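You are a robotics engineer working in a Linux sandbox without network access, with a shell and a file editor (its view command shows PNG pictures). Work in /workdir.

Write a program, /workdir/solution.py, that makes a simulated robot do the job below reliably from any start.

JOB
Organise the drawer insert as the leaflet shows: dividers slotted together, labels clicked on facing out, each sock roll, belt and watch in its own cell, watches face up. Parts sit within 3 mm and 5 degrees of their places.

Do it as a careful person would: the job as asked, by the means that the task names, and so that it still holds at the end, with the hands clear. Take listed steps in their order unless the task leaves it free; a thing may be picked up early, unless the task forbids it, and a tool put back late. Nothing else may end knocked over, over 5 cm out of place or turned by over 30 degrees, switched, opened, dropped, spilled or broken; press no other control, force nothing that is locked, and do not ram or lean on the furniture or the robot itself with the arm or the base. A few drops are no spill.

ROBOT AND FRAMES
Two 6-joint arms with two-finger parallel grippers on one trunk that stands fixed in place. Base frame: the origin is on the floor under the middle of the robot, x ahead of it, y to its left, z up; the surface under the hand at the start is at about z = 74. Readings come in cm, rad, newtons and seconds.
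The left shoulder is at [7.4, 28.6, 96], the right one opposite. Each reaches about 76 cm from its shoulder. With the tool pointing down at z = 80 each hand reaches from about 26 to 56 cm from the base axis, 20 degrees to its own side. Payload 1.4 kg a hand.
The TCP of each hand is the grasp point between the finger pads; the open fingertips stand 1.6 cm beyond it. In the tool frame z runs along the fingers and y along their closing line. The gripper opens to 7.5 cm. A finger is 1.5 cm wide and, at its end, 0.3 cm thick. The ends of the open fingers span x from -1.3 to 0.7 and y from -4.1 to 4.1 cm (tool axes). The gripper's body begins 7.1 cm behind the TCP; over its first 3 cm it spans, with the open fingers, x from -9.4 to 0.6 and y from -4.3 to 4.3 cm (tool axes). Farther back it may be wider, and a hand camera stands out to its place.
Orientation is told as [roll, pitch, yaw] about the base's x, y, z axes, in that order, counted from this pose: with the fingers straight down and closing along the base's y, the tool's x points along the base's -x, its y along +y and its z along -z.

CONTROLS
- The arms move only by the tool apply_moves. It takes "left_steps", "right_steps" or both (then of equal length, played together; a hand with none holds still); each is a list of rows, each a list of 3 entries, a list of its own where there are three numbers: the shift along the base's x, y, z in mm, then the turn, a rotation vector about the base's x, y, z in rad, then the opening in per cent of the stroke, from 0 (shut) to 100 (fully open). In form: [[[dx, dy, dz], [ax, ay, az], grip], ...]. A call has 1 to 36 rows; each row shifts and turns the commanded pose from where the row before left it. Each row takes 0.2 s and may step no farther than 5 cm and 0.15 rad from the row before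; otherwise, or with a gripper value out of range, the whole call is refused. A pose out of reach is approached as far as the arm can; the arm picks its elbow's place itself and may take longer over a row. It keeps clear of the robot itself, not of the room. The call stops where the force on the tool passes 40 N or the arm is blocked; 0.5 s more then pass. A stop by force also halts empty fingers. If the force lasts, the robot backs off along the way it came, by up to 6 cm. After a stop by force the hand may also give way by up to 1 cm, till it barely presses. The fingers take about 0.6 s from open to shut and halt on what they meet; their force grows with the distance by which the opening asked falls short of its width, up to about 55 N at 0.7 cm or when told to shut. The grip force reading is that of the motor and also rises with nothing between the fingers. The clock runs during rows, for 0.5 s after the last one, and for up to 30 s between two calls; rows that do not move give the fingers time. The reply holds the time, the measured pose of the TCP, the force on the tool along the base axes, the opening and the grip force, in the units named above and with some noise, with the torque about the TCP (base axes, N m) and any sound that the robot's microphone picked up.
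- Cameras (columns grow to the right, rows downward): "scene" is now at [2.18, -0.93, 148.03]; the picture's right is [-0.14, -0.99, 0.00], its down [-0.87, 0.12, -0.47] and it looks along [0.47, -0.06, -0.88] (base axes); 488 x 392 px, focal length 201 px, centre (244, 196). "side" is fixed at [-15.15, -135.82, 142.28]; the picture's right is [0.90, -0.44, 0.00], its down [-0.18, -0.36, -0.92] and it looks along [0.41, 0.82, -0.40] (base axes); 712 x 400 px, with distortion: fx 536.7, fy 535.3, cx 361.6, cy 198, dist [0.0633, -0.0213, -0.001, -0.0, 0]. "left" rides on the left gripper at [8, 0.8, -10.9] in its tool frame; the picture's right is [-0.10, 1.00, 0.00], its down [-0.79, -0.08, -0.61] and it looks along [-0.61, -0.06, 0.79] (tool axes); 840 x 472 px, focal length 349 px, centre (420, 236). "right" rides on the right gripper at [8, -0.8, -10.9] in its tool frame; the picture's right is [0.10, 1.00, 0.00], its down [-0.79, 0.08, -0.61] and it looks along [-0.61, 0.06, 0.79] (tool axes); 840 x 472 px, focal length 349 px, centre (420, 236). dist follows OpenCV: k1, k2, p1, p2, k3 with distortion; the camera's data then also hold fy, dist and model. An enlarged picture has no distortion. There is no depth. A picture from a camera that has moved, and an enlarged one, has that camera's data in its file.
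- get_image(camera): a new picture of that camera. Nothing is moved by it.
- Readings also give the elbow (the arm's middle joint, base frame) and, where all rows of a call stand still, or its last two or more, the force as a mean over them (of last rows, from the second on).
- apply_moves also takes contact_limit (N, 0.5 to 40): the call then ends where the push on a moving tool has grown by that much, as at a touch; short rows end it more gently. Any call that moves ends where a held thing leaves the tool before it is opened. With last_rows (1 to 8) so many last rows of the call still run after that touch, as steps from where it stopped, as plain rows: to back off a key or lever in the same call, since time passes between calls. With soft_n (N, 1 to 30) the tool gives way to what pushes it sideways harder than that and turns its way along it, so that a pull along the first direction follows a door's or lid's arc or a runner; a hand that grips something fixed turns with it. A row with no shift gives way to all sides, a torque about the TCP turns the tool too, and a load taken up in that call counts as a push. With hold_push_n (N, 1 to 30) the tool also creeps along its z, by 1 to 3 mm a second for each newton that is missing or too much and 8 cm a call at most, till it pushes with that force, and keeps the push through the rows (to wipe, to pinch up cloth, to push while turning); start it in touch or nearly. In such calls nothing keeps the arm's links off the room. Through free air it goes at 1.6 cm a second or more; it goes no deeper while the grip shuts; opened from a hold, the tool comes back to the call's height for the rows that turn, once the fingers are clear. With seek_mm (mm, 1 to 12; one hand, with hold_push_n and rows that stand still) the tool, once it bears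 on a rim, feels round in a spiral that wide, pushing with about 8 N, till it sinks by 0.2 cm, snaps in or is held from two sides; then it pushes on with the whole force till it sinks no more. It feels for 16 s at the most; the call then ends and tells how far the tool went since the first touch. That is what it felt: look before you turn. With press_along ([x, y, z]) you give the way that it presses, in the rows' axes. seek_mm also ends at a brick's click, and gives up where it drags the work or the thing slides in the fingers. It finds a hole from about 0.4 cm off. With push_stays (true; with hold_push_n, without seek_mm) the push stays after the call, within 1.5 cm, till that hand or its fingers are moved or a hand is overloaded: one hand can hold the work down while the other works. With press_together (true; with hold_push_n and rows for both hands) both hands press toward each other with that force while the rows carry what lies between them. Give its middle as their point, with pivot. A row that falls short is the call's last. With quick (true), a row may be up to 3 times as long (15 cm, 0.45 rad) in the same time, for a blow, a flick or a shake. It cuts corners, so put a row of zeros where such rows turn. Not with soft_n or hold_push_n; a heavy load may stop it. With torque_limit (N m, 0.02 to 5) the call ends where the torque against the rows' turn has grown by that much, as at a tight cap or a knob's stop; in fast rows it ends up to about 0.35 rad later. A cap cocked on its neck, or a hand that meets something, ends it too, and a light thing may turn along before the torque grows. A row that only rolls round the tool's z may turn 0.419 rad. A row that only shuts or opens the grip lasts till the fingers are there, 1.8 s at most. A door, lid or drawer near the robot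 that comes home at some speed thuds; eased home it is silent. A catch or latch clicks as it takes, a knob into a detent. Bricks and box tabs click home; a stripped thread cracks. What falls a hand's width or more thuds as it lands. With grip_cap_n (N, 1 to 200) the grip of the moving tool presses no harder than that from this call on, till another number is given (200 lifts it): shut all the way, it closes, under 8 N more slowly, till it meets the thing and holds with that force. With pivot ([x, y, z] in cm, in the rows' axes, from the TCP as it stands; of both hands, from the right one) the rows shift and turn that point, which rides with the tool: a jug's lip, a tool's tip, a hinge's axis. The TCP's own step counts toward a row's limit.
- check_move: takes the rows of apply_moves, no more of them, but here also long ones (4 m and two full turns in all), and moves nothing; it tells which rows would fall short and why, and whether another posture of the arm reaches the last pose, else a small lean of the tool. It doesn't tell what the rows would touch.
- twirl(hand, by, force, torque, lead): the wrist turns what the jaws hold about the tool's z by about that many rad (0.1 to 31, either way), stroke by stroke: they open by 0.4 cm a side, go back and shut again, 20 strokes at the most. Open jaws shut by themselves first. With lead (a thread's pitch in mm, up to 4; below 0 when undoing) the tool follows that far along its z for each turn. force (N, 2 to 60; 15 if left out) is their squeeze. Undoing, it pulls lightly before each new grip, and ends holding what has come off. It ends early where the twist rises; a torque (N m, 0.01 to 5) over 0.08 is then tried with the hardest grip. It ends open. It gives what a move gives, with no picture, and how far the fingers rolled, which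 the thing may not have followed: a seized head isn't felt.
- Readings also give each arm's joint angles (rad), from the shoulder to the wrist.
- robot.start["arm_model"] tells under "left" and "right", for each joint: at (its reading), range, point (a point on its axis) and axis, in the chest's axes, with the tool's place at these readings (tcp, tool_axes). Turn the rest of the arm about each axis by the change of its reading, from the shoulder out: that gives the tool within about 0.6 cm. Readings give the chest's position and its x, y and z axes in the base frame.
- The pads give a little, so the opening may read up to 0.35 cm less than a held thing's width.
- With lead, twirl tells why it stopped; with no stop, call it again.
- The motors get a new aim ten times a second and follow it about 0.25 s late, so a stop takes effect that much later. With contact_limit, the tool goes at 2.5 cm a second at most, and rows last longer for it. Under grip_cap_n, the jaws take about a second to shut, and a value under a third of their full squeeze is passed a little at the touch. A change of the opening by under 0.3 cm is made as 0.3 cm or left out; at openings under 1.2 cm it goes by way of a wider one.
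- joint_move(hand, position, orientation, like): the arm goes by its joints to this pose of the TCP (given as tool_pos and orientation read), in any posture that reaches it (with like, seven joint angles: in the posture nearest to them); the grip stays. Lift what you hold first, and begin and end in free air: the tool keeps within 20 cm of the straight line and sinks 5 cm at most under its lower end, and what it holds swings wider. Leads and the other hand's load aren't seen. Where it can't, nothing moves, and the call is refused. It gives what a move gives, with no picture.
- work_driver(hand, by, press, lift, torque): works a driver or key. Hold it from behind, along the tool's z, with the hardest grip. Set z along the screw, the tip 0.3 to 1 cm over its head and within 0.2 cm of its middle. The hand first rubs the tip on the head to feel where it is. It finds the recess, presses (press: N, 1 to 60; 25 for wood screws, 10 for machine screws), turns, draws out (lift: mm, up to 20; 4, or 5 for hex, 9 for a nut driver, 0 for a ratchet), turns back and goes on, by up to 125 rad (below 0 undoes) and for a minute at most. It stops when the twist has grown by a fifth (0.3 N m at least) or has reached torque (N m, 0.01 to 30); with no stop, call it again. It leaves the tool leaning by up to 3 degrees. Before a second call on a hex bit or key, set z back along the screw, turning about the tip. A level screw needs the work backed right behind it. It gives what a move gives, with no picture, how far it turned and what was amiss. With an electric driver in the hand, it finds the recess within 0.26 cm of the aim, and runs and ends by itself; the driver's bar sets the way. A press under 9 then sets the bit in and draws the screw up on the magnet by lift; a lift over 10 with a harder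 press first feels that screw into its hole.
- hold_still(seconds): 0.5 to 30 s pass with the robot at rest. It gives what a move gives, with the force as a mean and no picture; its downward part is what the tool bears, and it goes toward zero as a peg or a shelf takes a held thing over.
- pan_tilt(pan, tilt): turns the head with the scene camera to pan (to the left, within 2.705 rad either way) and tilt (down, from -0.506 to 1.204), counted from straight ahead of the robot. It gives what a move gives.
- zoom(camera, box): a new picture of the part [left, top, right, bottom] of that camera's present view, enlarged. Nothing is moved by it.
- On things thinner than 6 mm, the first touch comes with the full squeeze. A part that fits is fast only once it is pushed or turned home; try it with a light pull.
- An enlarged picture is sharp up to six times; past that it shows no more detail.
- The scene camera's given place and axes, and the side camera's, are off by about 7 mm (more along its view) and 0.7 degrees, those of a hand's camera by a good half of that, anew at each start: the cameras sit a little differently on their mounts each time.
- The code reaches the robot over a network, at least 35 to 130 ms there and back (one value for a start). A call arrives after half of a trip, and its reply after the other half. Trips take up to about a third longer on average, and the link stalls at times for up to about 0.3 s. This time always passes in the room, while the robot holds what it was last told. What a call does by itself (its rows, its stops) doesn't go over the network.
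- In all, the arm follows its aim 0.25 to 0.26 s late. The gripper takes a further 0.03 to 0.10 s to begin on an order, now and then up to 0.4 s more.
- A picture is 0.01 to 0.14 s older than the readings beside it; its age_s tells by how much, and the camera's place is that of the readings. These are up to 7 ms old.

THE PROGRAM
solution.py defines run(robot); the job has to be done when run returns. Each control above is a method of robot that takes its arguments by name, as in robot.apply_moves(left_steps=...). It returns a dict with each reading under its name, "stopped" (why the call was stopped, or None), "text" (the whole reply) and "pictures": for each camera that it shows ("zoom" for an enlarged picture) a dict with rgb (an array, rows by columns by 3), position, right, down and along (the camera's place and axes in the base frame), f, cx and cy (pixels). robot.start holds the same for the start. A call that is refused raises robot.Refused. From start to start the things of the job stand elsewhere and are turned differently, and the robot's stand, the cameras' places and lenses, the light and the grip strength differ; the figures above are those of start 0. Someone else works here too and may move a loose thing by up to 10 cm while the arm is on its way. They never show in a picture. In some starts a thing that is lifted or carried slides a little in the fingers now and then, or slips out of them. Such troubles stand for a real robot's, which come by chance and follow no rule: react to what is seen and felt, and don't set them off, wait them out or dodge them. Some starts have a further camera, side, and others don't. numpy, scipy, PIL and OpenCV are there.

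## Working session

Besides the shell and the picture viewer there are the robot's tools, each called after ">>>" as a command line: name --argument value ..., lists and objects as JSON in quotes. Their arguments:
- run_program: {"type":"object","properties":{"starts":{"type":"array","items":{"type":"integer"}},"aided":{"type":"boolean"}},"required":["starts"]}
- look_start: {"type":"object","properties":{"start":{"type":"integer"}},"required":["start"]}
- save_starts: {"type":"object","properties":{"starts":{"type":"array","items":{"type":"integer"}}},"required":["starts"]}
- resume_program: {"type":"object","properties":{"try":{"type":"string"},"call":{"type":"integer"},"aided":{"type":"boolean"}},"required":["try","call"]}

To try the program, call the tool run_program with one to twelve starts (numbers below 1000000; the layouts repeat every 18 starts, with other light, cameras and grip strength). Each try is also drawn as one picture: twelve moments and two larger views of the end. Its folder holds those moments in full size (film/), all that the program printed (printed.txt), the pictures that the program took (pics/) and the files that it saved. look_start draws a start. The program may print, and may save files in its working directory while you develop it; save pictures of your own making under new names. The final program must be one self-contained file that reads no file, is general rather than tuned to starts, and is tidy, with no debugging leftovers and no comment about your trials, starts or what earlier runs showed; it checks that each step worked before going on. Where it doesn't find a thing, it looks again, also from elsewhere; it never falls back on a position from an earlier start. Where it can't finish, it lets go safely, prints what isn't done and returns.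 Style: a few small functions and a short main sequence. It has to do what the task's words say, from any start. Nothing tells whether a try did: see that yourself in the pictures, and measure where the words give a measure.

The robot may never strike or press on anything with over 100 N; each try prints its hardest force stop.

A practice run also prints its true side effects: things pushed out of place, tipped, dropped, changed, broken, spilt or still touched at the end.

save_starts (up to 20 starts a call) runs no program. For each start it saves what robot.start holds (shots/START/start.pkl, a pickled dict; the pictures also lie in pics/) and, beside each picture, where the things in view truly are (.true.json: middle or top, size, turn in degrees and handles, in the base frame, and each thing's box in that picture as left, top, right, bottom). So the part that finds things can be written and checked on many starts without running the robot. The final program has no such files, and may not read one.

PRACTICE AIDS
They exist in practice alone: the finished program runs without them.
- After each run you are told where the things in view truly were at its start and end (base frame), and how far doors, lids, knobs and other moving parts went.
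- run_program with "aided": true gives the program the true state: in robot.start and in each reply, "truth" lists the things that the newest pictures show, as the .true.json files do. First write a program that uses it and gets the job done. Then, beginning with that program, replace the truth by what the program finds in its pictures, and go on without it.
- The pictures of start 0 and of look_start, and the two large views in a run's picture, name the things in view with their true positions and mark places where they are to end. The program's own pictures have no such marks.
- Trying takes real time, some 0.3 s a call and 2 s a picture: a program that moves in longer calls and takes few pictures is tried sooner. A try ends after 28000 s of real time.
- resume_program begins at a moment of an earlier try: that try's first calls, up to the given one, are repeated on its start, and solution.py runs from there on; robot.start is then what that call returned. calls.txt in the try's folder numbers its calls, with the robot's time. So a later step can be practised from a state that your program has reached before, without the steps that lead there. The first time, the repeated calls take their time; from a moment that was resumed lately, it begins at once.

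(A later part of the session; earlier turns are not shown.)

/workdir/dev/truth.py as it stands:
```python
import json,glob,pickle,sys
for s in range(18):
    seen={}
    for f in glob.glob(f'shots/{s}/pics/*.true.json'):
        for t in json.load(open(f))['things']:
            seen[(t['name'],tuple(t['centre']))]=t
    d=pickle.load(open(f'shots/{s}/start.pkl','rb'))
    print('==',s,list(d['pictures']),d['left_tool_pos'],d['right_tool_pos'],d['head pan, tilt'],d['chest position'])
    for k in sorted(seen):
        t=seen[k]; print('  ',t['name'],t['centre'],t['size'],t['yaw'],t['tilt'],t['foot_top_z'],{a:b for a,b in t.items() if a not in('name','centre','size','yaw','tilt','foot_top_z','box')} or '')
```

View /workdir/dev/m0.png

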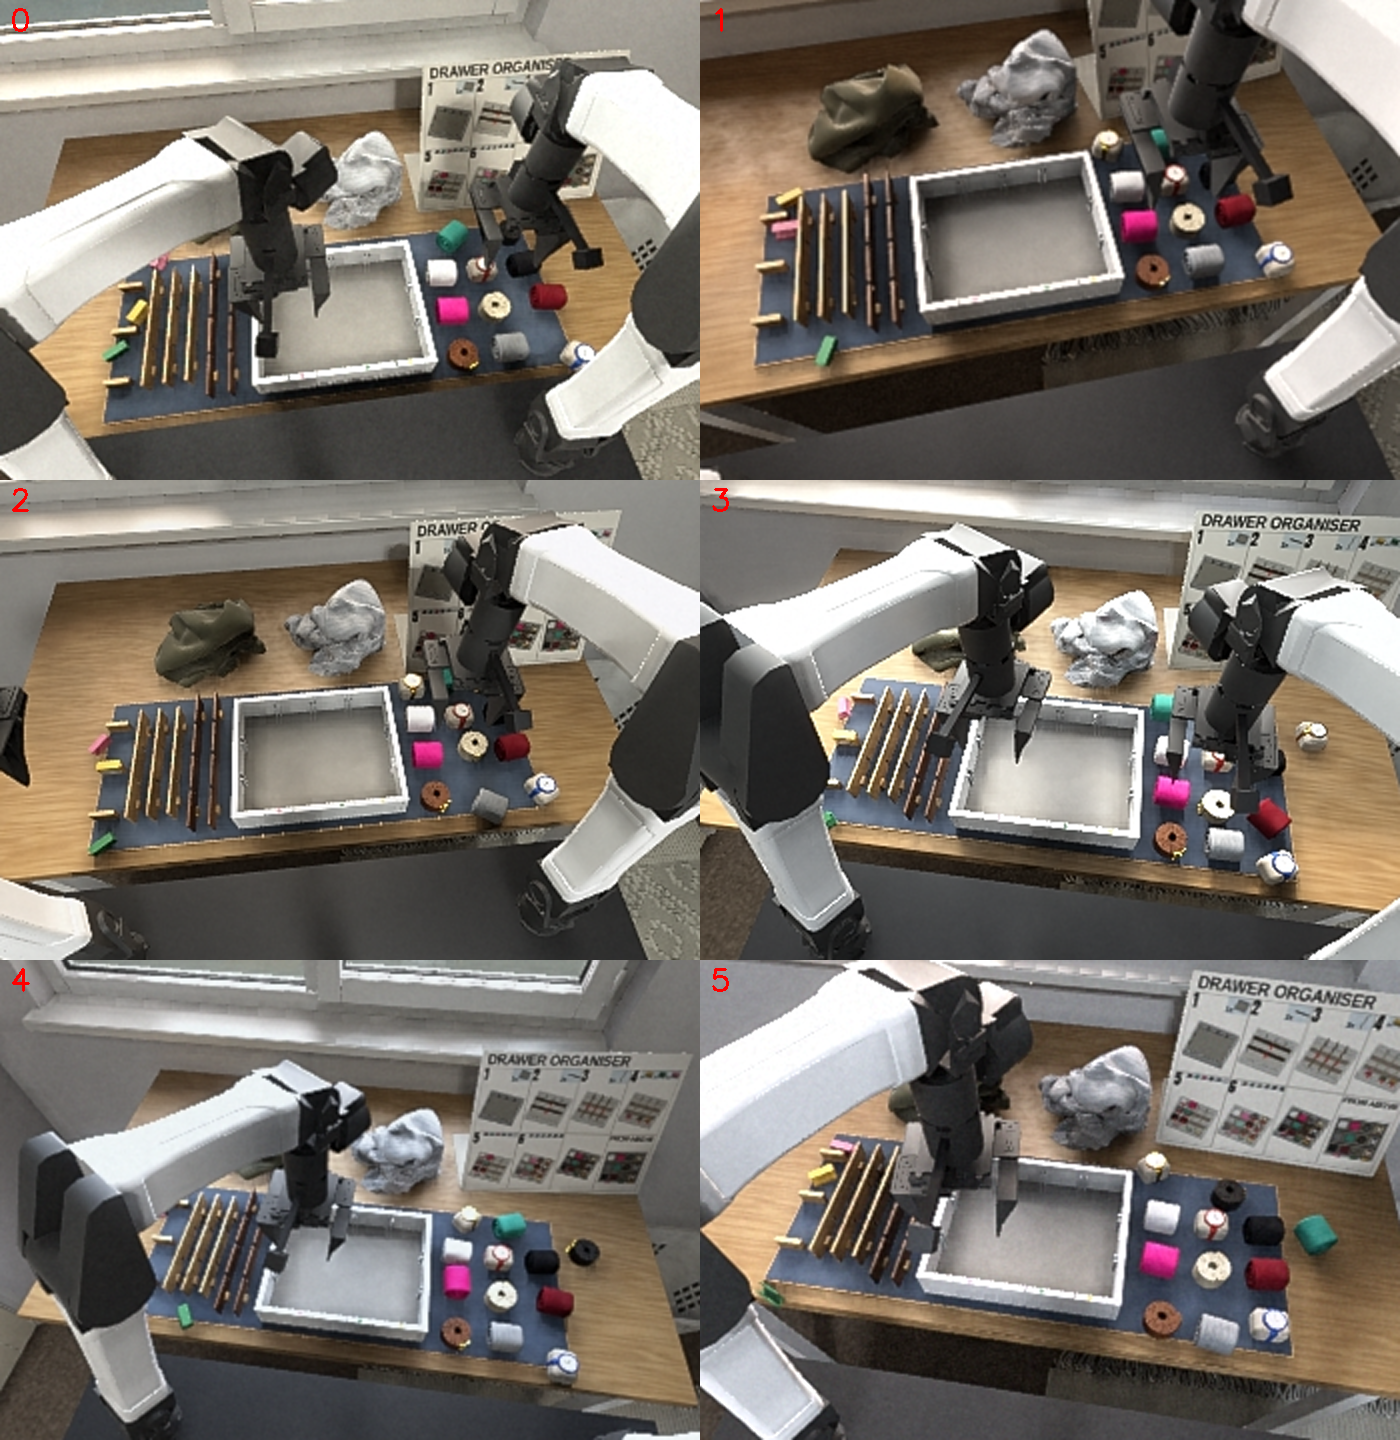

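```bash
cd /workdir; python3 dev/truth.py | grep -E "==|insert|watch"; python3 dev/truth.py | awk '{print $1,$2}' | sort | uniq -c | sort -rn | head
```

```text
== 0 ['scene', 'right', 'left', 'side'] [27.14, 4.09, 97.82] [31.22, -30.76, 97.72] [-0.136, 1.079] [-0.01, -0.01, 96.02]
   drawer insert [35.5, -4.0, 78.0] [32.0, 26.0, 6.4] -90.0 0 [74.8, 81.2] 
   padded watch [53.0, -53.6, 76.2] [5.2, 4.4, 4.4] 159.0 0 [74.0, 78.4] 
== 1 ['scene', 'right', 'left', 'side'] [29.32, 41.11, 97.43] [31.47, -23.76, 102.96] [-0.19, 1.127] [0.01, -0.0, 96.0]
   drawer insert [45.9, -4.0, 78.0] [32.0, 26.0, 6.4] -91.0 0 [74.8, 81.2] 
   padded watch [62.1, -25.4, 77.0] [5.2, 4.4, 4.4] 55.0 0 [74.8, 79.2] 
== 2 ['scene', 'right', 'left', 'side'] [28.0, 43.28, 100.92] [32.83, -21.91, 97.73] [-0.094, 1.11] [0.0, 0.02, 96.0]
   drawer insert [40.5, 1.0, 78.0] [32.0, 26.0, 6.4] -90.0 0 [74.8, 81.2] 
   padded watch [55.6, -21.0, 77.0] [5.2, 4.4, 4.4] -90.0 0 [74.8, 79.2] 
== 3 ['scene', 'right', 'left', 'side'] [31.11, 12.35, 97.86] [29.72, -15.14, 97.71] [0.133, 1.08] [0.0, -0.01, 96.0]
   drawer insert [40.5, 6.0, 78.0] [32.0, 26.0, 6.4] -90.0 0 [74.8, 81.2] 
   padded watch [55.0, -43.7, 76.2] [5.2, 4.4, 4.4] -172.0 0 [74.0, 78.4] 
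== 4 ['scene', 'right', 'left', 'side'] [31.78, 11.24, 97.76] [25.41, -47.04, 103.17] [0.129, 1.051] [-0.0, -0.01, 96.01]
   drawer insert [40.5, 6.0, 78.0] [32.0, 26.0, 6.4] -90.0 0 [74.8, 81.2] 
   padded watch [56.0, -18.5, 77.0] [5.2, 4.4, 4.4] -48.0 0 [74.8, 79.2] 
== 5 ['scene', 'right', 'left', 'side'] [29.91, 15.26, 102.23] [27.77, -43.97, 97.41] [0.15, 1.058] [-0.01, 0.01, 95.99]
   drawer insert [45.5, 11.0, 78.0] [32.0, 26.0, 6.4] -90.0 0 [74.8, 81.2] 
   padded watch [63.1, -9.2, 77.0] [5.2, 4.4, 4.4] 120.0 0 [74.8, 79.2] 
== 6 ['scene', 'right', 'left', 'side'] [31.66, 11.54, 97.81] [30.0, -14.54, 97.71] [0.007, 1.073] [0.01, -0.03, 96.01]
   drawer insert [39.9, 1.9, 78.0] [32.0, 26.0, 6.4] -90.0 0 [74.8, 81.2] 
   padded watch [57.3, -21.2, 77.0] [5.2, 4.4, 4.4] -62.0 0 [74.8, 79.2] 
== 7 ['scene', 'right', 'left', 'side'] [26.57, 7.01, 101.19] [21.82, -50.26, 102.09] [-0.103, 1.005] [-0.02, -0.0, 96.0]
   drawer insert [45.5, -4.0, 78.0] [32.0, 26.0, 6.4] -90.0 0 [74.8, 81.2] 
   padded watch [60.6, -26.0, 77.0] [5.2, 4.4, 4.4] -90.0 0 [74.8, 79.2] 
== 8 ['scene', 'right', 'left', 'side'] [30.83, 12.9, 97.79] [28.96, -16.69, 102.83] [0.084, 1.134] [-0.01, -0.02, 95.99]
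   drawer insert [35.5, 6.0, 78.0] [32.0, 26.0, 6.4] -90.0 0 [74.8, 81.2] 
   padded watch [50.9, -13.7, 77.0] [5.2, 4.4, 4.4] -173.0 0 [74.8, 79.2] 
== 9 ['scene', 'right', 'left', 'side'] [27.06, 44.82, 97.5] [33.3, -20.27, 97.8] [0.063, 1.066] [0.0, -0.0, 96.0]
   drawer insert [40.5, 6.0, 78.0] [32.0, 26.0, 6.4] -90.0 0 [74.8, 81.2] 
   padded watch [56.3, -32.4, 77.0] [5.2, 4.4, 4.4] 89.0 0 [74.8, 79.2] 
== 10 ['scene', 'right', 'left', 'side'] [32.23, 9.93, 97.77] [24.14, -48.9, 97.56] [0.113, 1.166] [0.0, 0.0, 95.99]
   drawer insert [40.5, 1.0, 78.0] [32.0, 26.0, 6.4] -90.0 0 [74.8, 81.2] 
   padded watch [55.6, -21.0, 77.0] [5.2, 4.4, 4.4] -90.0 0 [74.8, 79.2] 
== 11 ['scene', 'right', 'left', 'side'] [26.66, 45.67, 97.73] [25.65, -46.99, 97.56] [0.012, 1.018] [0.02, 0.01, 95.99]
   drawer insert [45.5, 6.0, 78.0] [32.0, 26.0, 6.4] -90.0 0 [74.8, 81.2] 
   padded watch [59.8, -18.8, 77.0] [5.2, 4.4, 4.4] 14.0 0 [74.8, 79.2] 
== 12 ['scene', 'right', 'left', 'side'] [29.35, 41.63, 97.49] [30.33, -25.31, 103.09] [-0.058, 0.922] [0.02, 0.01, 96.0]
   drawer insert [50.4, -3.5, 78.0] [32.0, 26.0, 6.4] -92.0 0 [74.8, 81.2] 
   padded watch [64.9, -25.9, 77.0] [5.2, 4.4, 4.4] -92.0 0 [74.8, 79.2] 
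== 13 ['scene', 'right', 'left', 'side'] [24.88, 47.76, 97.51] [27.57, -44.65, 97.56] [0.195, 1.087] [-0.02, -0.02, 96.0]
   drawer insert [45.5, 11.0, 78.0] [32.0, 26.0, 6.4] -90.0 0 [74.8, 81.2] 
   padded watch [60.6, -11.0, 77.0] [5.2, 4.4, 4.4] -90.0 0 [74.8, 79.2] 
== 14 ['scene', 'right', 'left', 'side'] [30.42, 13.72, 97.81] [26.03, -47.04, 97.51] [-0.017, 1.016] [0.01, 0.0, 95.99]
   drawer insert [45.5, 6.0, 78.0] [32.0, 26.0, 6.4] -90.0 0 [74.8, 81.2] 
   padded watch [55.6, -43.5, 76.2] [5.2, 4.4, 4.4] 174.0 0 [74.0, 78.4] 
== 15 ['scene', 'right', 'left', 'side'] [26.57, 45.92, 97.52] [26.08, -46.72, 97.59] [0.005, 1.147] [-0.01, -0.01, 96.0]
   drawer insert [50.5, 6.0, 78.0] [32.0, 26.0, 6.4] -90.0 0 [74.8, 81.2] 
   padded watch [68.4, -10.2, 77.0] [5.2, 4.4, 4.4] 119.0 0 [74.8, 79.2] 
== 16 ['scene', 'right', 'left', 'side'] [30.15, 14.06, 100.73] [31.77, -10.27, 97.75] [0.122, 1.093] [0.0, -0.01, 95.98]
   drawer insert [40.5, 11.0, 78.0] [32.0, 26.0, 6.4] -90.0 0 [74.8, 81.2] 
   padded watch [57.2, -20.3, 77.0] [5.2, 4.4, 4.4] 7.0 0 [74.8, 79.2] 
== 17 ['scene', 'right', 'left', 'side'] [26.94, 5.75, 97.79] [29.82, -25.76, 99.96] [-0.169, 1.035] [-0.01, -0.01, 96.0]
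   drawer insert [45.5, -4.0, 78.0] [32.0, 26.0, 6.4] -90.0 0 [74.8, 81.2] 
   padded watch [62.8, -22.1, 77.0] [5.2, 4.4, 4.4] 2.0 0 [74.8, 79.2] 
    108 sock roll
     54 short divider
     54 coiled belt
     36 long divider
     18 padded watch
     18 drawer insert
      1 == 9
      1 == 8
      1 == 7
      1 == 6
```

```bash
cd /workdir; cat > solution.py <<'E'
import numpy as np, pickle
def run(robot):
    print(robot.start.get('truth'))
    r=robot.apply_moves(left_steps=[[[0,30,5],[0,0,0],100]]*10, right_steps=[[[-5,-5,5],[0,0,0],100]]*10)
    print(r['text']); print(r.keys()); print(r['pictures'].keys())
    r=robot.pan_tilt(pan=-0.35,tilt=0.75)
    print(r['text'], r['pictures'].keys())
    r=robot.get_image(camera='scene')
    p=r['pictures']['scene']
    def proj(X):
        d=np.array(X)-p['position']; z=d@p['along']
        return p['cx']+p['f']*(d@p['right'])/z, p['cy']+p['f']*(d@p['down'])/z
    u,v=proj([80,-30,88]); print(u,v)
    r=robot.zoom(camera='scene',box=[int(u-70),int(v-55),int(u+70),int(v+55)])
    print(r['text'], {k:(v if k!='rgb' else v.shape) for k,v in r['pictures']['zoom'].items()})
    r=robot.pan_tilt(pan=0.0,tilt=1.0)
    r=robot.get_image(camera='scene')
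    p=r['pictures']['scene']
    for X in ([45,11,78],[47,42,76],[47,-20,76]):
        u,v=proj(X)
        r=robot.zoom(camera='scene',box=[int(u-60),int(v-50),int(u+60),int(v+50)])
E
```

```text
(no output)
```

>>> run_program --starts '[5]' --aided true

```text
start 5: the program ran to its end; ended at 5 s after 9 calls; force stops 0; side effects: none; picture: runs/002_start5/film.png
truly, at the start (base frame, cm): drawer insert middle [45.5, 11.0, 78.0], turned -90.0 degrees; long divider middle [47.5, 31.5, 76.8], turned 0.0 degrees; long divider middle [47.5, 35.3, 76.8], turned 0.0 degrees; short divider middle [47.5, 39.1, 76.8], turned 0.0 degrees; short divider middle [47.5, 42.9, 76.8], turned 0.0 degrees; short divider middle [47.5, 46.7, 76.8], turned 0.0 degrees; sock roll middle [51.9, -11.0, 77.2], turned -96.0 degrees; sock roll middle [31.5, -20.2, 77.2], turned -99.0 degrees; sock roll middle [51.9, -28.6, 77.2], turned -84.0 degrees; sock roll middle [43.2, -11.0, 77.2], turned -96.0 degrees; sock roll middle [52.9, -37.8, 76.4], turned 26.0 degrees; sock roll middle [43.2, -28.6, 77.2], turned -84.0 degrees; coiled belt middle [59.4, -22.9, 76.3], turned 72.0 degrees; coiled belt middle [33.0, -11.8, 76.3], turned 78.0 degrees; coiled belt middle [43.2, -19.8, 76.3], turned 130.0 degrees; padded watch middle [63.1, -9.2, 77.0], turned 120.0 degrees
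truly, at the end (base frame, cm): drawer insert middle [45.5, 11.0, 78.0], turned -90.0 degrees; long divider middle [47.5, 31.5, 76.8], turned 0.0 degrees; long divider middle [47.5, 35.3, 76.8], turned 0.0 degrees; short divider middle [47.5, 39.1, 76.8], turned 0.0 degrees; short divider middle [47.5, 42.9, 76.8], turned 0.0 degrees; short divider middle [47.5, 46.7, 76.8], turned 0.0 degrees; sock roll middle [51.9, -11.0, 77.2], turned -96.0 degrees; sock roll middle [31.5, -20.2, 77.2], turned -99.0 degrees; sock roll middle [51.9, -28.6, 77.2], turned -84.0 degrees; sock roll middle [43.2, -11.0, 77.2], turned -96.0 degrees; sock roll middle [52.9, -37.8, 76.4], turned 26.0 degrees; sock roll middle [43.2, -28.6, 77.2], turned -84.0 degrees; coiled belt middle [59.4, -22.9, 76.3], turned 72.0 degrees; coiled belt middle [33.0, -11.8, 76.3], turned 78.0 degrees; coiled belt middle [43.2, -19.8, 76.3], turned 130.0 degrees; padded watch middle [63.1, -9.2, 77.0], turned 120.0 degrees
.07, 0.03]
left_width: 7.5
left_grasp_force: 0.1
left_joint angles: [0.173, 0.084, 0.0, 1.515, 1.522, 1.583, 0.171]
left_elbow: [10.09, 29.3, 122.3]
left hand out of reach, approached as far as the arm can: row 4 (row 4: joint 4 at its end (1 is at the shoulder); short by 2.0 cm and 0.0 rad)
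right_tool_pos: [25.78, -45.92, 98.73]
right_orientation: [-0.012, 0.024, -0.01]
right_wrist_force: [-1.4, 1.1, -3.3]
right_torque: [-0.07, -0.11, -0.04]
right_width: 7.5
right_grasp_force: 0.1
right_joint angles: [-0.569, 0.079, 0.0, 1.717, 1.358, 1.593, -0.559]
right_elbow: [9.41, -32.2, 122.3]
left joints allow a turn about the tool's z of: [2.269, -1.92]
right joints allow a turn about the tool's z of: [2.793, -1.396]
chest position: [-0.01, 0.01, 95.99]
chest axes: [[1.0, 0.0, 0.0], [0.0, 1.0, 0.0], [0.0, 0.0, 1.0]]
head pan, tilt: [0.15, 1.058]
dict_keys(['stopped', 'text', 'time', 'left_tool_pos', 'left_orientation', 'left_wrist_force', 'left_torque', 'left_width', 'left_grasp_force', 'left_joint angles', 'left_elbow', 'left hand out of reach, approached as far as the arm can', 'right_tool_pos', 'right_orientation', 'right_wrist_force', 'right_torque', 'right_width', 'right_grasp_force', 'right_joint angles', 'right_elbow', "left joints allow a turn about the tool's z of", "right joints allow a turn about the tool's z of", 'chest position', 'chest axes', 'head pan, tilt', 'truth', 'pictures'])
dict_keys([])
time: 2.9
left_tool_pos: [30.46, 25.2, 103.56]
left_orientation: [0.007, -0.026, -0.002]
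left_wrist_force: [4.2, -1.2, 1.7]
left_torque: [0.01, -0.07, 0.04]
left_width: 7.5
left_grasp_force: 0.1
left_joint angles: [0.171, 0.077, 0.0, 1.52, 1.52, 1.583, 0.171]
left_elbow: [9.89, 29.3, 122.31]
right_tool_pos: [25.81, -45.94, 98.74]
right_orientation: [-0.014, 0.023, -0.01]
right_wrist_force: [0.7, -0.6, -2.9]
right_torque: [-0.05, -0.05, 0.0]
right_width: 7.5
right_grasp_force: 0.1
right_joint angles: [-0.569, 0.079, 0.0, 1.717, 1.358, 1.593, -0.559]
right_elbow: [9.41, -32.2, 122.3]
chest position: [-0.01, 0.01, 95.99]
chest axes: [[1.0, 0.0, 0.0], [0.0, 1.0, 0.0], [0.0, 0.0, 1.0]]
head pan, tilt: [-0.349, 0.75] dict_keys([])
242.08777673208087 174.24353409948316
3.49 times; it has an f, cx and cy of its own {'position': array([  3.75,  -3.05, 150.65]), 'right': array([-0.3427, -0.9394,  0.    ]), 'down': array([-0.6402,  0.2335, -0.7319]), 'along': array([ 0.6876, -0.2508, -0.6814]), 'f': 834.0, 'cx': 251.0, 'cy': 272.7, 'age_s': 0.049, 'rgb': (392, 488, 3)}
```

```bash
cd /workdir; ls -R runs/002_start5; cat runs/002_start5/calls.txt; head -c 3000 runs/002_start5/printed.txt
```

```text
runs/002_start5:
calls.txt
film
film.png
pics
printed.txt
solution.py

runs/002_start5/film:
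00_0s.png
01_0s.png
02_3s.png
03_3s.png
04_3s.png
05_3s.png
06_5s.png
07_5s.png
08_5s.png
09_5s.png
10_5s.png
11_5s.png

runs/002_start5/pics:
000_left.json
000_left.png
000_right.json
000_right.png
000_scene.json
000_scene.png
000_side.json
000_side.png
003_scene.json
003_scene.png
004_zoom.json
004_zoom.png
006_scene.json
006_scene.png
007_zoom.json
007_zoom.png
008_zoom.json
008_zoom.png
009_zoom.json
009_zoom.png
1 1.5 s apply_moves
2 2.9 s pan_tilt
3 3.1 s get_image
4 3.2 s zoom
5 4.7 s pan_tilt
6 4.8 s get_image
7 5.0 s zoom
8 5.1 s zoom
9 5.3 s zoom
[{'name': 'drawer insert', 'centre': [45.5, 11.0, 78.0], 'size': [32.0, 26.0, 6.4], 'yaw': -90.0, 'tilt': 0, 'foot_top_z': [74.8, 81.2]}, {'name': 'long divider', 'centre': [47.5, 31.5, 76.8], 'size': [29.9, 0.4, 4.0], 'yaw': 0.0, 'tilt': 0, 'foot_top_z': [74.8, 78.8]}, {'name': 'long divider', 'centre': [47.5, 35.3, 76.8], 'size': [29.9, 0.4, 4.0], 'yaw': 0.0, 'tilt': 0, 'foot_top_z': [74.8, 78.8]}, {'name': 'short divider', 'centre': [47.5, 39.1, 76.8], 'size': [23.9, 0.4, 4.0], 'yaw': 0.0, 'tilt': 0, 'foot_top_z': [74.8, 78.8]}, {'name': 'short divider', 'centre': [47.5, 42.9, 76.8], 'size': [23.9, 0.4, 4.0], 'yaw': 0.0, 'tilt': 0, 'foot_top_z': [74.8, 78.8]}, {'name': 'short divider', 'centre': [47.5, 46.7, 76.8], 'size': [23.9, 0.4, 4.0], 'yaw': 0.0, 'tilt': 0, 'foot_top_z': [74.8, 78.8]}, {'name': 'sock roll', 'centre': [51.9, -11.0, 77.2], 'size': [5.6, 4.9, 4.7], 'yaw': -96.0, 'tilt': 0, 'foot_top_z': [74.8, 79.5]}, {'name': 'sock roll', 'centre': [31.5, -20.2, 77.2], 'size': [5.6, 4.9, 4.7], 'yaw': -99.0, 'tilt': 0, 'foot_top_z': [74.8, 79.5]}, {'name': 'sock roll', 'centre': [51.9, -28.6, 77.2], 'size': [5.6, 4.9, 4.8], 'yaw': -84.0, 'tilt': 0, 'foot_top_z': [74.8, 79.6]}, {'name': 'sock roll', 'centre': [43.2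, -11.0, 77.2], 'size': [5.6, 4.9, 4.8], 'yaw': -96.0, 'tilt': 0, 'foot_top_z': [74.8, 79.6]}, {'name': 'sock roll', 'centre': [52.9, -37.8, 76.4], 'size': [5.6, 4.9, 4.7], 'yaw': 26.0, 'tilt': 0, 'foot_top_z': [74.0, 78.7]}, {'name': 'sock roll', 'centre': [43.2, -28.6, 77.2], 'size': [5.6, 4.9, 4.7], 'yaw': -84.0, 'tilt': 0, 'foot_top_z': [74.8, 79.5]}, {'name': 'coiled belt', 'centre': [59.4, -22.9, 76.3], 'size': [5.7, 5.7, 3.0], 'yaw': 72.0, 'tilt': 0, 'foot_top_z': [74.8, 77.8]}, {'name': 'coiled belt', 'centre': [33.0, -11.8, 76.3], 'size': [5.7, 5.7, 3.0], 'yaw': 78.0, 'tilt': 0, 'foot_top_z': [74.8, 77.8]}, {'name': 'coiled belt', 'centre': [43.2, -19.8, 76.3], 'size': [5.7, 5.7, 3.0], 'yaw': 130.0, 'tilt': 0, 'foot_top_z': [74.8, 77.8]}, {'name': 'padded watch', 'centre': [63.1, -9.2, 77.0], 'size': [5.2, 4.4, 4.4], 'yaw': 120.0, 'tilt': 0, 'foot_top_z': [74.8, 79.2]}]
time: 1.5
left_tool_pos: [30.58, 25.19, 103.5]
left_orientation: [0.009, -0.023, -0.002]
left_wrist_force: [2.9, -2.1, 0.7]
left_torque: [0.01, -0.07, 0.03]
left_width: 7.5
left_grasp_force: 0.1
left_joint angles: [0.173, 0.084, 0.0, 1.515, 1.522, 1.583, 0.171]
left_elbow: [10.09, 29.3, 122.3]
left hand out of reach, approached as far as the arm can: row 4 (row 4: joint 4 at its end (1 is at the shoulder); short by 2.0 cm and 0.0 rad)
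right_tool_pos: [25.78, -45.92, 98.73]
right_orientation: [-0.012, 0.024, -0.01]
right_wrist_force: [-1.4, 1.1, -3.3]
right_torque: [-0.07, -0.11, -0.04]
right_width: 7.5
right_grasp_force: 0.1
right_joint angles: [-0.569, 0.079, 0.0, 1.717, 1.358, 1.593, -0.559]
right_elbow: [9.41, -32.2, 122.3]
left joints allow a turn about the tool's z of: [2.269, -1.92]
right joints allow a turn about the tool's z of: [2.793, -1.396]
ches
```

View /workdir/runs/002_start5/film.png

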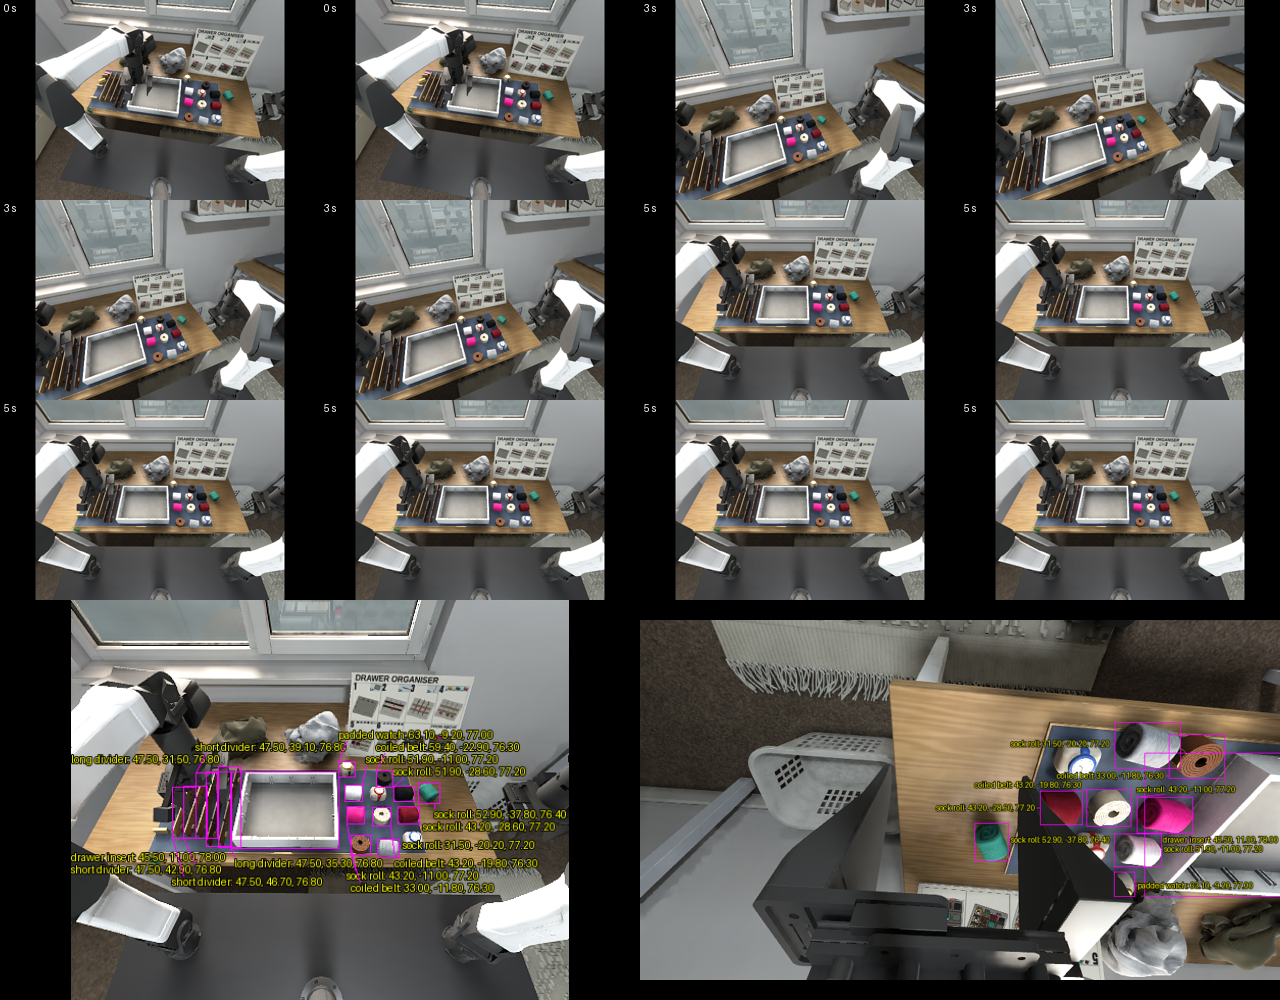

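```bash
cd /workdir; cat > dev/tile.py <<'E'
import sys,cv2,numpy as np
out=sys.argv[1]; cols=int(sys.argv[2]); sc=float(sys.argv[3]); fs=sys.argv[4:]
ims=[cv2.imread(f) for f in fs]
ims=[cv2.resize(i,None,fx=sc,fy=sc,interpolation=cv2.INTER_CUBIC if sc>1 else cv2.INTER_AREA) for i in ims]
H=max(i.shape[0] for i in ims);W=max(i.shape[1] for i in ims)
rows=(len(ims)+cols-1)//cols
o=np.zeros((rows*H,cols*W,3),np.uint8)
for k,i in enumerate(ims):
    o[k//cols*H:k//cols*H+i.shape[0],k%cols*W:k%cols*W+i.shape[1]]=i
    cv2.putText(o,fs[k].split('/')[-1][:-4],(k%cols*W+3,k//cols*H+12),0,0.45,(0,255,255),1)
cv2.imwrite(out,o)
E
python3 dev/tile.py dev/t.png 2 1.7 runs/002_start5/pics/*zoom.png
```

```text
(no output)
```

View /workdir/dev/t.png

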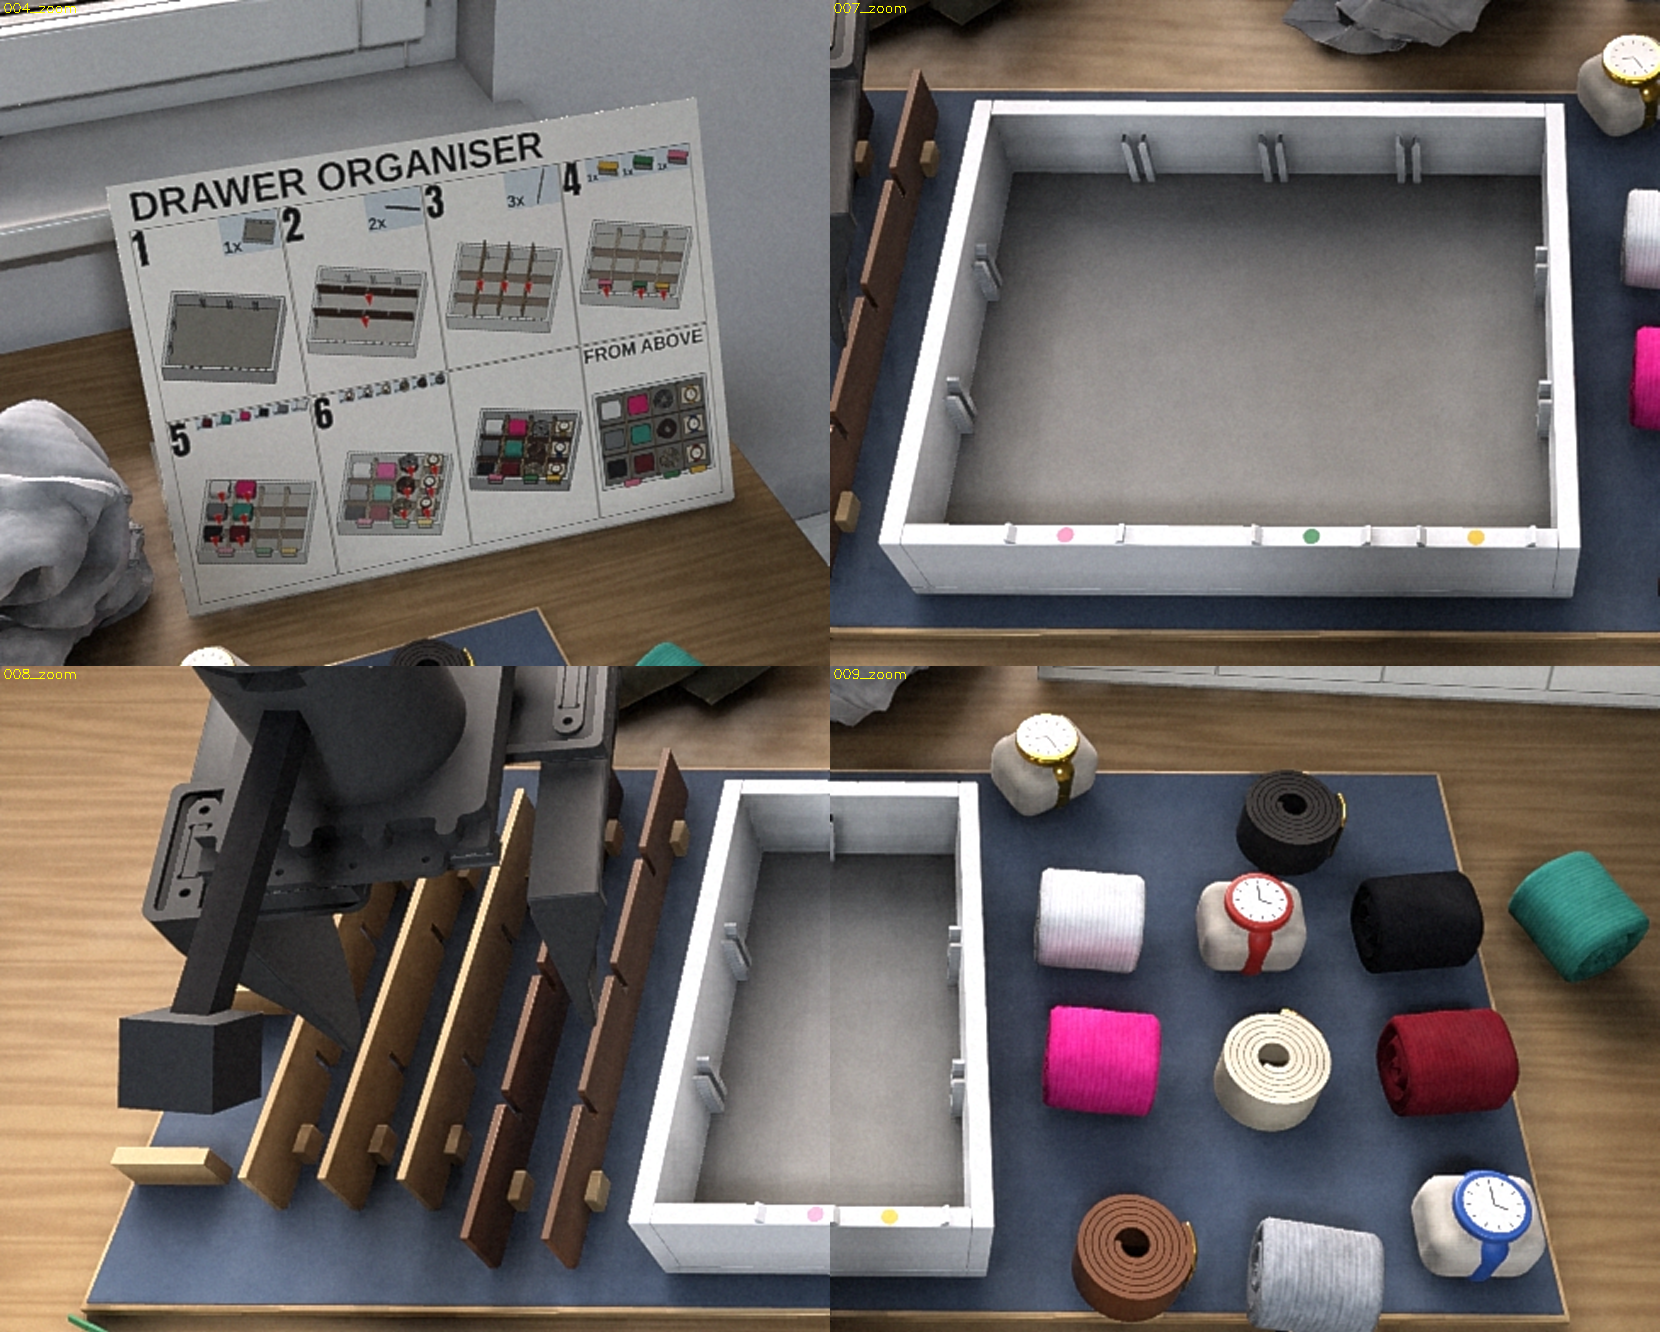

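```bash
cd /workdir; cat > dev/base0.py <<'E'
import numpy as np, pickle, cv2, time
from scipy.spatial.transform import Rotation as Rot
np.set_printoptions(precision=3,suppress=True,linewidth=170)
DOWN=np.diag([-1.,1,-1])
def pose(r,h):
    T=np.eye(4); T[:3,:3]=Rot.from_euler('xyz',r[h+'_orientation']).as_matrix()@DOWN; T[:3,3]=r[h+'_tool_pos']; return T
def mk(p,yaw=0,pitch=0,roll=0):
    T=np.eye(4); T[:3,:3]=Rot.from_euler('xyz',np.radians([roll,pitch,yaw])).as_matrix()@DOWN; T[:3,3]=p; return T
def rows(A,B,grip,step=3.,turn=0.12):
    d=B[:3,3]-A[:3,3]; w=Rot.from_matrix(B[:3,:3]@A[:3,:3].T).as_rotvec()
    n=int(max(1,np.ceil(np.linalg.norm(d)/step),np.ceil(np.linalg.norm(w)/turn)))
    return [[list(map(float,d*10/n)),list(map(float,w/n)),grip]]*n
def proj(p,X):
    d=np.array(X)-p['position']; z=d@p['along']
    return p['cx']+p['f']*(d@p['right'])/z, p['cy']+p['f']*(d@p['down'])/z
def zoom_at(robot,cam,p,X,k):
    u,v=proj(p,X); H,W=p['rgb'].shape[:2]; w,h=W/k/2,H/k/2
    u=np.clip(u,w,W-w); v=np.clip(v,h,H-h)
    r=robot.zoom(camera=cam,box=[float(u-w),float(v-h),float(u+w),float(v+h)]); print(r['text']); return r
def show(r,h,tag=''):
    print(tag,'t',r['time'],'p',r[h+'_tool_pos'],'o',r[h+'_orientation'],'F',r[h+'_wrist_force'],'w',r[h+'_width'],'q',r[h+'_joint angles'],r['stopped'] or '',[v for k,v in r.items() if 'reach' in k] or '')
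E
cat > dev/e1.py <<'E'
def run(robot):
    r=robot.start; show(r,'right')
    Z=[[[0,0,0],[0,0,0],100]]
    for i in range(2):
        r=robot.apply_moves(right_steps=Z*2); show(r,'right','zero')
    for d in ([0,0,10],[0,0,10],[0,0,-10],[0,0,-10],[0,0,1],[0,0,1],[0,0,1],[0,0,1],[0,0,1],[0,0,1],[0,0,1],[0,0,1],[10,0,0],[10,0,0],[-1,0,0],[-1,0,0],[-1,0,0],[-1,0,0],[-1,0,0],[0,10,0],[0,-1,0],[0,-1,0],[0,-1,0],[0,-1,0],[0,-1,0]):
        r=robot.apply_moves(right_steps=[[d,[0,0,0],100]]); show(r,'right',d)
    r=robot.hold_still(seconds=3); show(r,'right','hold')
    r=robot.apply_moves(right_steps=rows(pose(r,'right'),mk([58,-30,104],0,-45),100)); show(r,'right')
    r=robot.get_image(camera='right'); p=r['pictures']['right']; print(r.keys())
    for b in ([140,0,560,236],[420,0,840,236],[210,118,630,354]):
        r=robot.zoom(camera='right',box=b); print(r['text'])
    r=robot.apply_moves(right_steps=rows(pose(r,'right') if 'right_tool_pos' in r else mk([58,-30,104],0,-45),mk([25,-50,100],0,0),100)); show(r,'right')
    r=robot.pan_tilt(pan=-0.35,tilt=0.75)
    p=robot.get_image(camera='scene')['pictures']['scene']
    for X in ([78,-18,84],[78,-38,84],[82,-18,94],[82,-38,94]):
        zoom_at(robot,'scene',p,X,7)
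E
cat dev/base0.py dev/e1.py > solution.py
```

```text
(no output)
```

>>> run_program --starts '[5]'

```text
start 5: the program ran to its end; ended at 37 s after 40 calls; force stops 0; side effects: none; picture: runs/003_start5/film.png
truly, at the start (base frame, cm): drawer insert middle [45.5, 11.0, 78.0], turned -90.0 degrees; long divider middle [47.5, 31.5, 76.8], turned 0.0 degrees; long divider middle [47.5, 35.3, 76.8], turned 0.0 degrees; short divider middle [47.5, 39.1, 76.8], turned 0.0 degrees; short divider middle [47.5, 42.9, 76.8], turned 0.0 degrees; short divider middle [47.5, 46.7, 76.8], turned 0.0 degrees; sock roll middle [51.9, -11.0, 77.2], turned -96.0 degrees; sock roll middle [31.5, -20.2, 77.2], turned -99.0 degrees; sock roll middle [51.9, -28.6, 77.2], turned -84.0 degrees; sock roll middle [43.2, -11.0, 77.2], turned -96.0 degrees; sock roll middle [52.9, -37.8, 76.4], turned 26.0 degrees; sock roll middle [43.2, -28.6, 77.2], turned -84.0 degrees; coiled belt middle [59.4, -22.9, 76.3], turned 72.0 degrees; coiled belt middle [33.0, -11.8, 76.3], turned 78.0 degrees; coiled belt middle [43.2, -19.8, 76.3], turned 130.0 degrees; padded watch middle [63.1, -9.2, 77.0], turned 120.0 degrees
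truly, at the end (base frame, cm): drawer insert middle [45.5, 11.0, 78.0], turned -90.0 degrees; long divider middle [47.5, 31.5, 76.8], turned 0.0 degrees; long divider middle [47.5, 35.3, 76.8], turned 0.0 degrees; short divider middle [47.5, 39.1, 76.8], turned 0.0 degrees; short divider middle [47.5, 42.9, 76.8], turned 0.0 degrees; short divider middle [47.5, 46.7, 76.8], turned 0.0 degrees; sock roll middle [51.9, -11.0, 77.2], turned -96.0 degrees; sock roll middle [31.5, -20.2, 77.2], turned -99.0 degrees; sock roll middle [51.9, -28.6, 77.2], turned -84.0 degrees; sock roll middle [43.2, -11.0, 77.2], turned -96.0 degrees; sock roll middle [52.9, -37.8, 76.4], turned 26.0 degrees; sock roll middle [43.2, -28.6, 77.2], turned -84.0 degrees; coiled belt middle [59.4, -22.9, 76.3], turned 72.0 degrees; coiled belt middle [33.0, -11.8, 76.3], turned 78.0 degrees; coiled belt middle [43.2, -19.8, 76.3], turned 130.0 degrees; padded watch middle [63.1, -9.2, 77.0], turned 120.0 degrees
5, -0.002] F [-8.4, 1.4, -4.0] w 7.5 q [-0.452, 0.155, 0.0, 1.655, 1.326, 1.592, -0.45]  
[-1, 0, 0] t 15.1 p [29.7, -44.05, 98.17] o [-0.021, 0.005, -0.002] F [-1.8, 0.6, -1.5] w 7.5 q [-0.452, 0.154, 0.0, 1.653, 1.328, 1.592, -0.45]  
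[-1, 0, 0] t 16.0 p [29.7, -44.07, 98.17] o [-0.021, 0.003, -0.002] F [-1.7, 0.1, -0.7] w 7.5 q [-0.454, 0.154, 0.0, 1.653, 1.328, 1.592, -0.45]  
[-1, 0, 0] t 16.8 p [29.66, -44.09, 98.17] o [-0.021, 0.003, -0.003] F [-1.0, -0.2, -1.2] w 7.5 q [-0.456, 0.154, 0.0, 1.653, 1.328, 1.592, -0.45]  
[-1, 0, 0] t 17.7 p [29.67, -44.1, 98.17] o [-0.023, 0.003, -0.004] F [2.3, -1.2, 0.5] w 7.5 q [-0.456, 0.154, 0.0, 1.655, 1.326, 1.592, -0.45]  
[-1, 0, 0] t 18.6 p [29.63, -44.11, 98.18] o [-0.021, 0.003, -0.005] F [1.1, -0.5, 0.7] w 7.5 q [-0.456, 0.154, 0.0, 1.655, 1.328, 1.592, -0.452]  
[0, 10, 0] t 19.4 p [29.66, -43.3, 98.09] o [-0.019, 0.009, -0.003] F [4.4, -3.1, 1.4] w 7.5 q [-0.433, 0.147, 0.0, 1.667, 1.33, 1.592, -0.429]  
[0, -1, 0] t 20.3 p [29.68, -43.34, 98.07] o [-0.019, 0.009, -0.003] F [3.6, -2.8, 1.4] w 7.5 q [-0.433, 0.147, 0.0, 1.667, 1.328, 1.592, -0.429]  
[0, -1, 0] t 21.1 p [29.66, -43.38, 98.09] o [-0.019, 0.009, -0.005] F [2.4, -1.4, 0.7] w 7.5 q [-0.435, 0.147, 0.0, 1.667, 1.328, 1.592, -0.429]  
[0, -1, 0] t 22.0 p [29.64, -43.4, 98.09] o [-0.019, 0.009, -0.005] F [2.6, -1.8, 0.8] w 7.5 q [-0.436, 0.147, 0.0, 1.667, 1.328, 1.592, -0.429]  
[0, -1, 0] t 22.9 p [29.62, -43.45, 98.07] o [-0.019, 0.009, -0.007] F [-0.4, 0.0, -0.3] w 7.5 q [-0.436, 0.147, 0.0, 1.665, 1.328, 1.592, -0.429]  
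[0, -1, 0] t 23.7 p [29.6, -43.51, 98.06] o [-0.019, 0.007, -0.009] F [2.2, 0.5, 0.9] w 7.5 q [-0.44, 0.147, 0.0, 1.667, 1.328, 1.592, -0.431]  
hold t 27.4 p [29.59, -43.51, 98.06] o [-0.019, 0.009, -0.009] F [2.9, 0.2, 0.0] w 7.5 q [-0.44, 0.147, 0.0, 1.667, 1.328, 1.592, -0.431]  
 t 30.2 p [57.04, -30.06, 104.16] o [0.002, -0.77, 0.007] F [2.8, -0.9, 1.4] w 7.5 q [-0.003, 0.415, 0.0, 1.222, 0.735, 1.562, -0.007]  
dict_keys(['stopped', 'text', 'taken', 'pictures'])
2.00 times; it has an f, cx and cy of its own
2.00 times; it has an f, cx and cy of its own
2.00 times; it has an f, cx and cy of its own
 t 34.4 p [25.05, -50.08, 100.08] o [0.003, -0.011, -0.002] F [6.3, -4.0, 3.1] w 7.5 q [-0.712, 0.138, 0.0, 1.593, 1.405, 1.562, -0.712]  
7.00 times; it has an f, cx and cy of its own
7.00 times; it has an f, cx and cy of its own
7.00 times; it has an f, cx and cy of its own
7.00 times; it has an f, cx and cy of its own
```

```bash
cd /workdir; head -18 runs/003_start5/printed.txt | cut -c1-170; ls runs/003_start5/pics; python3 dev/tile.py dev/t.png 2 1.7 $(ls runs/003_start5/pics/*zoom.png | tail -4); python3 dev/tile.py dev/t2.png 2 1 runs/003_start5/pics/03*right.png $(ls runs/003_start5/pics/*zoom.png | head -3)
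```

```text
 t 0.0 p [27.77, -43.97, 97.41] o [-0.017, 0.012, -0.007] F [0.3, 0.1, -0.1] w 7.5 q [-0.48, 0.096, 0.0, 1.751, 1.299, 1.592, -0.473]  
zero t 1.1 p [27.77, -43.97, 97.41] o [-0.017, 0.012, -0.005] F [-0.4, 0.1, 0.0] w 7.5 q [-0.48, 0.096, 0.0, 1.751, 1.299, 1.592, -0.473]  
zero t 2.1 p [27.77, -43.97, 97.41] o [-0.017, 0.012, -0.005] F [0.2, 0.4, -0.2] w 7.5 q [-0.48, 0.096, 0.0, 1.751, 1.299, 1.592, -0.473]  
[0, 0, 10] t 3.0 p [27.78, -43.92, 98.1] o [-0.018, 0.014, -0.005] F [-1.5, 1.6, -4.6] w 7.5 q [-0.478, 0.096, 0.0, 1.723, 1.328, 1.592, -0.473]  
[0, 0, 10] t 3.8 p [27.81, -43.98, 99.14] o [-0.017, 0.012, -0.007] F [-3.1, 1.6, -3.6] w 7.5 q [-0.478, 0.096, 0.0, 1.682, 1.367, 1.592, -0.473]  
[0, 0, -10] t 4.7 p [27.79, -43.95, 98.7] o [-0.018, 0.012, -0.005] F [2.0, -1.5, 1.9] w 7.5 q [-0.478, 0.096, 0.0, 1.7, 1.349, 1.592, -0.473]  
[0, 0, -10] t 5.5 p [27.75, -43.94, 97.79] o [-0.017, 0.013, -0.005] F [0.7, -0.8, 1.9] w 7.5 q [-0.478, 0.096, 0.0, 1.735, 1.314, 1.592, -0.473]  
[0, 0, 1] t 6.4 p [27.74, -43.94, 97.79] o [-0.017, 0.013, -0.005] F [1.3, -1.2, 1.4] w 7.5 q [-0.478, 0.096, 0.0, 1.735, 1.314, 1.592, -0.473]  
[0, 0, 1] t 7.3 p [27.73, -43.94, 97.8] o [-0.017, 0.013, -0.005] F [1.4, -1.1, 1.3] w 7.5 q [-0.478, 0.096, 0.0, 1.735, 1.314, 1.592, -0.473]  
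[0, 0, 1] t 8.2 p [27.74, -43.91, 97.8] o [-0.017, 0.013, -0.005] F [-0.3, -0.9, 0.1] w 7.5 q [-0.478, 0.096, 0.0, 1.735, 1.314, 1.592, -0.473]  
[0, 0, 1] t 9.0 p [27.7, -43.92, 97.81] o [-0.015, 0.015, -0.005] F [-2.0, 1.5, -0.8] w 7.5 q [-0.478, 0.096, 0.0, 1.735, 1.316, 1.592, -0.473]  
[0, 0, 1] t 9.8 p [27.68, -44.0, 97.81] o [-0.017, 0.016, -0.007] F [3.2, -1.0, 0.3] w 7.5 q [-0.482, 0.096, 0.0, 1.735, 1.316, 1.592, -0.473]  
[0, 0, 1] t 10.7 p [27.69, -43.92, 97.82] o [-0.016, 0.016, -0.005] F [-0.9, -0.2, -1.3] w 7.5 q [-0.478, 0.096, 0.0, 1.735, 1.318, 1.592, -0.473]  
[0, 0, 1] t 11.6 p [27.7, -43.89, 97.83] o [-0.016, 0.016, -0.005] F [-1.7, 0.4, -2.7] w 7.5 q [-0.478, 0.096, 0.0, 1.735, 1.318, 1.592, -0.473]  
[0, 0, 1] t 12.4 p [27.7, -43.97, 97.88] o [-0.018, 0.016, -0.007] F [-1.9, 0.6, -1.8] w 7.5 q [-0.48, 0.096, 0.0, 1.731, 1.319, 1.592, -0.473]  
[10, 0, 0] t 13.3 p [28.57, -44.03, 98.16] o [-0.021, 0.003, -0.003] F [-6.8, 2.1, -4.3] w 7.5 q [-0.468, 0.115, 0.0, 1.698, 1.321, 1.592, -0.464]  
[10, 0, 0] t 14.2 p [29.73, -44.04, 98.13] o [-0.021, 0.005, -0.002] F [-8.4, 1.4, -4.0] w 7.5 q [-0.452, 0.155, 0.0, 1.655, 1.326, 1.592, -0.45]  
[-1, 0, 0] t 15.1 p [29.7, -44.05, 98.17] o [-0.021, 0.005, -0.002] F [-1.8, 0.6, -1.5] w 7.5 q [-0.452, 0.154, 0.0, 1.653, 1.328, 1.592, -0.45]  
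000_left.json
000_left.png
000_right.json
000_right.png
000_scene.json
000_scene.png
000_side.json
000_side.png
035_right.json
035_right.png
036_zoom.json
036_zoom.png
037_zoom.json
037_zoom.png
038_zoom.json
038_zoom.png
042_scene.json
042_scene.png
043_zoom.json
043_zoom.png
044_zoom.json
044_zoom.png
045_zoom.json
045_zoom.png
046_zoom.json
046_zoom.png
```

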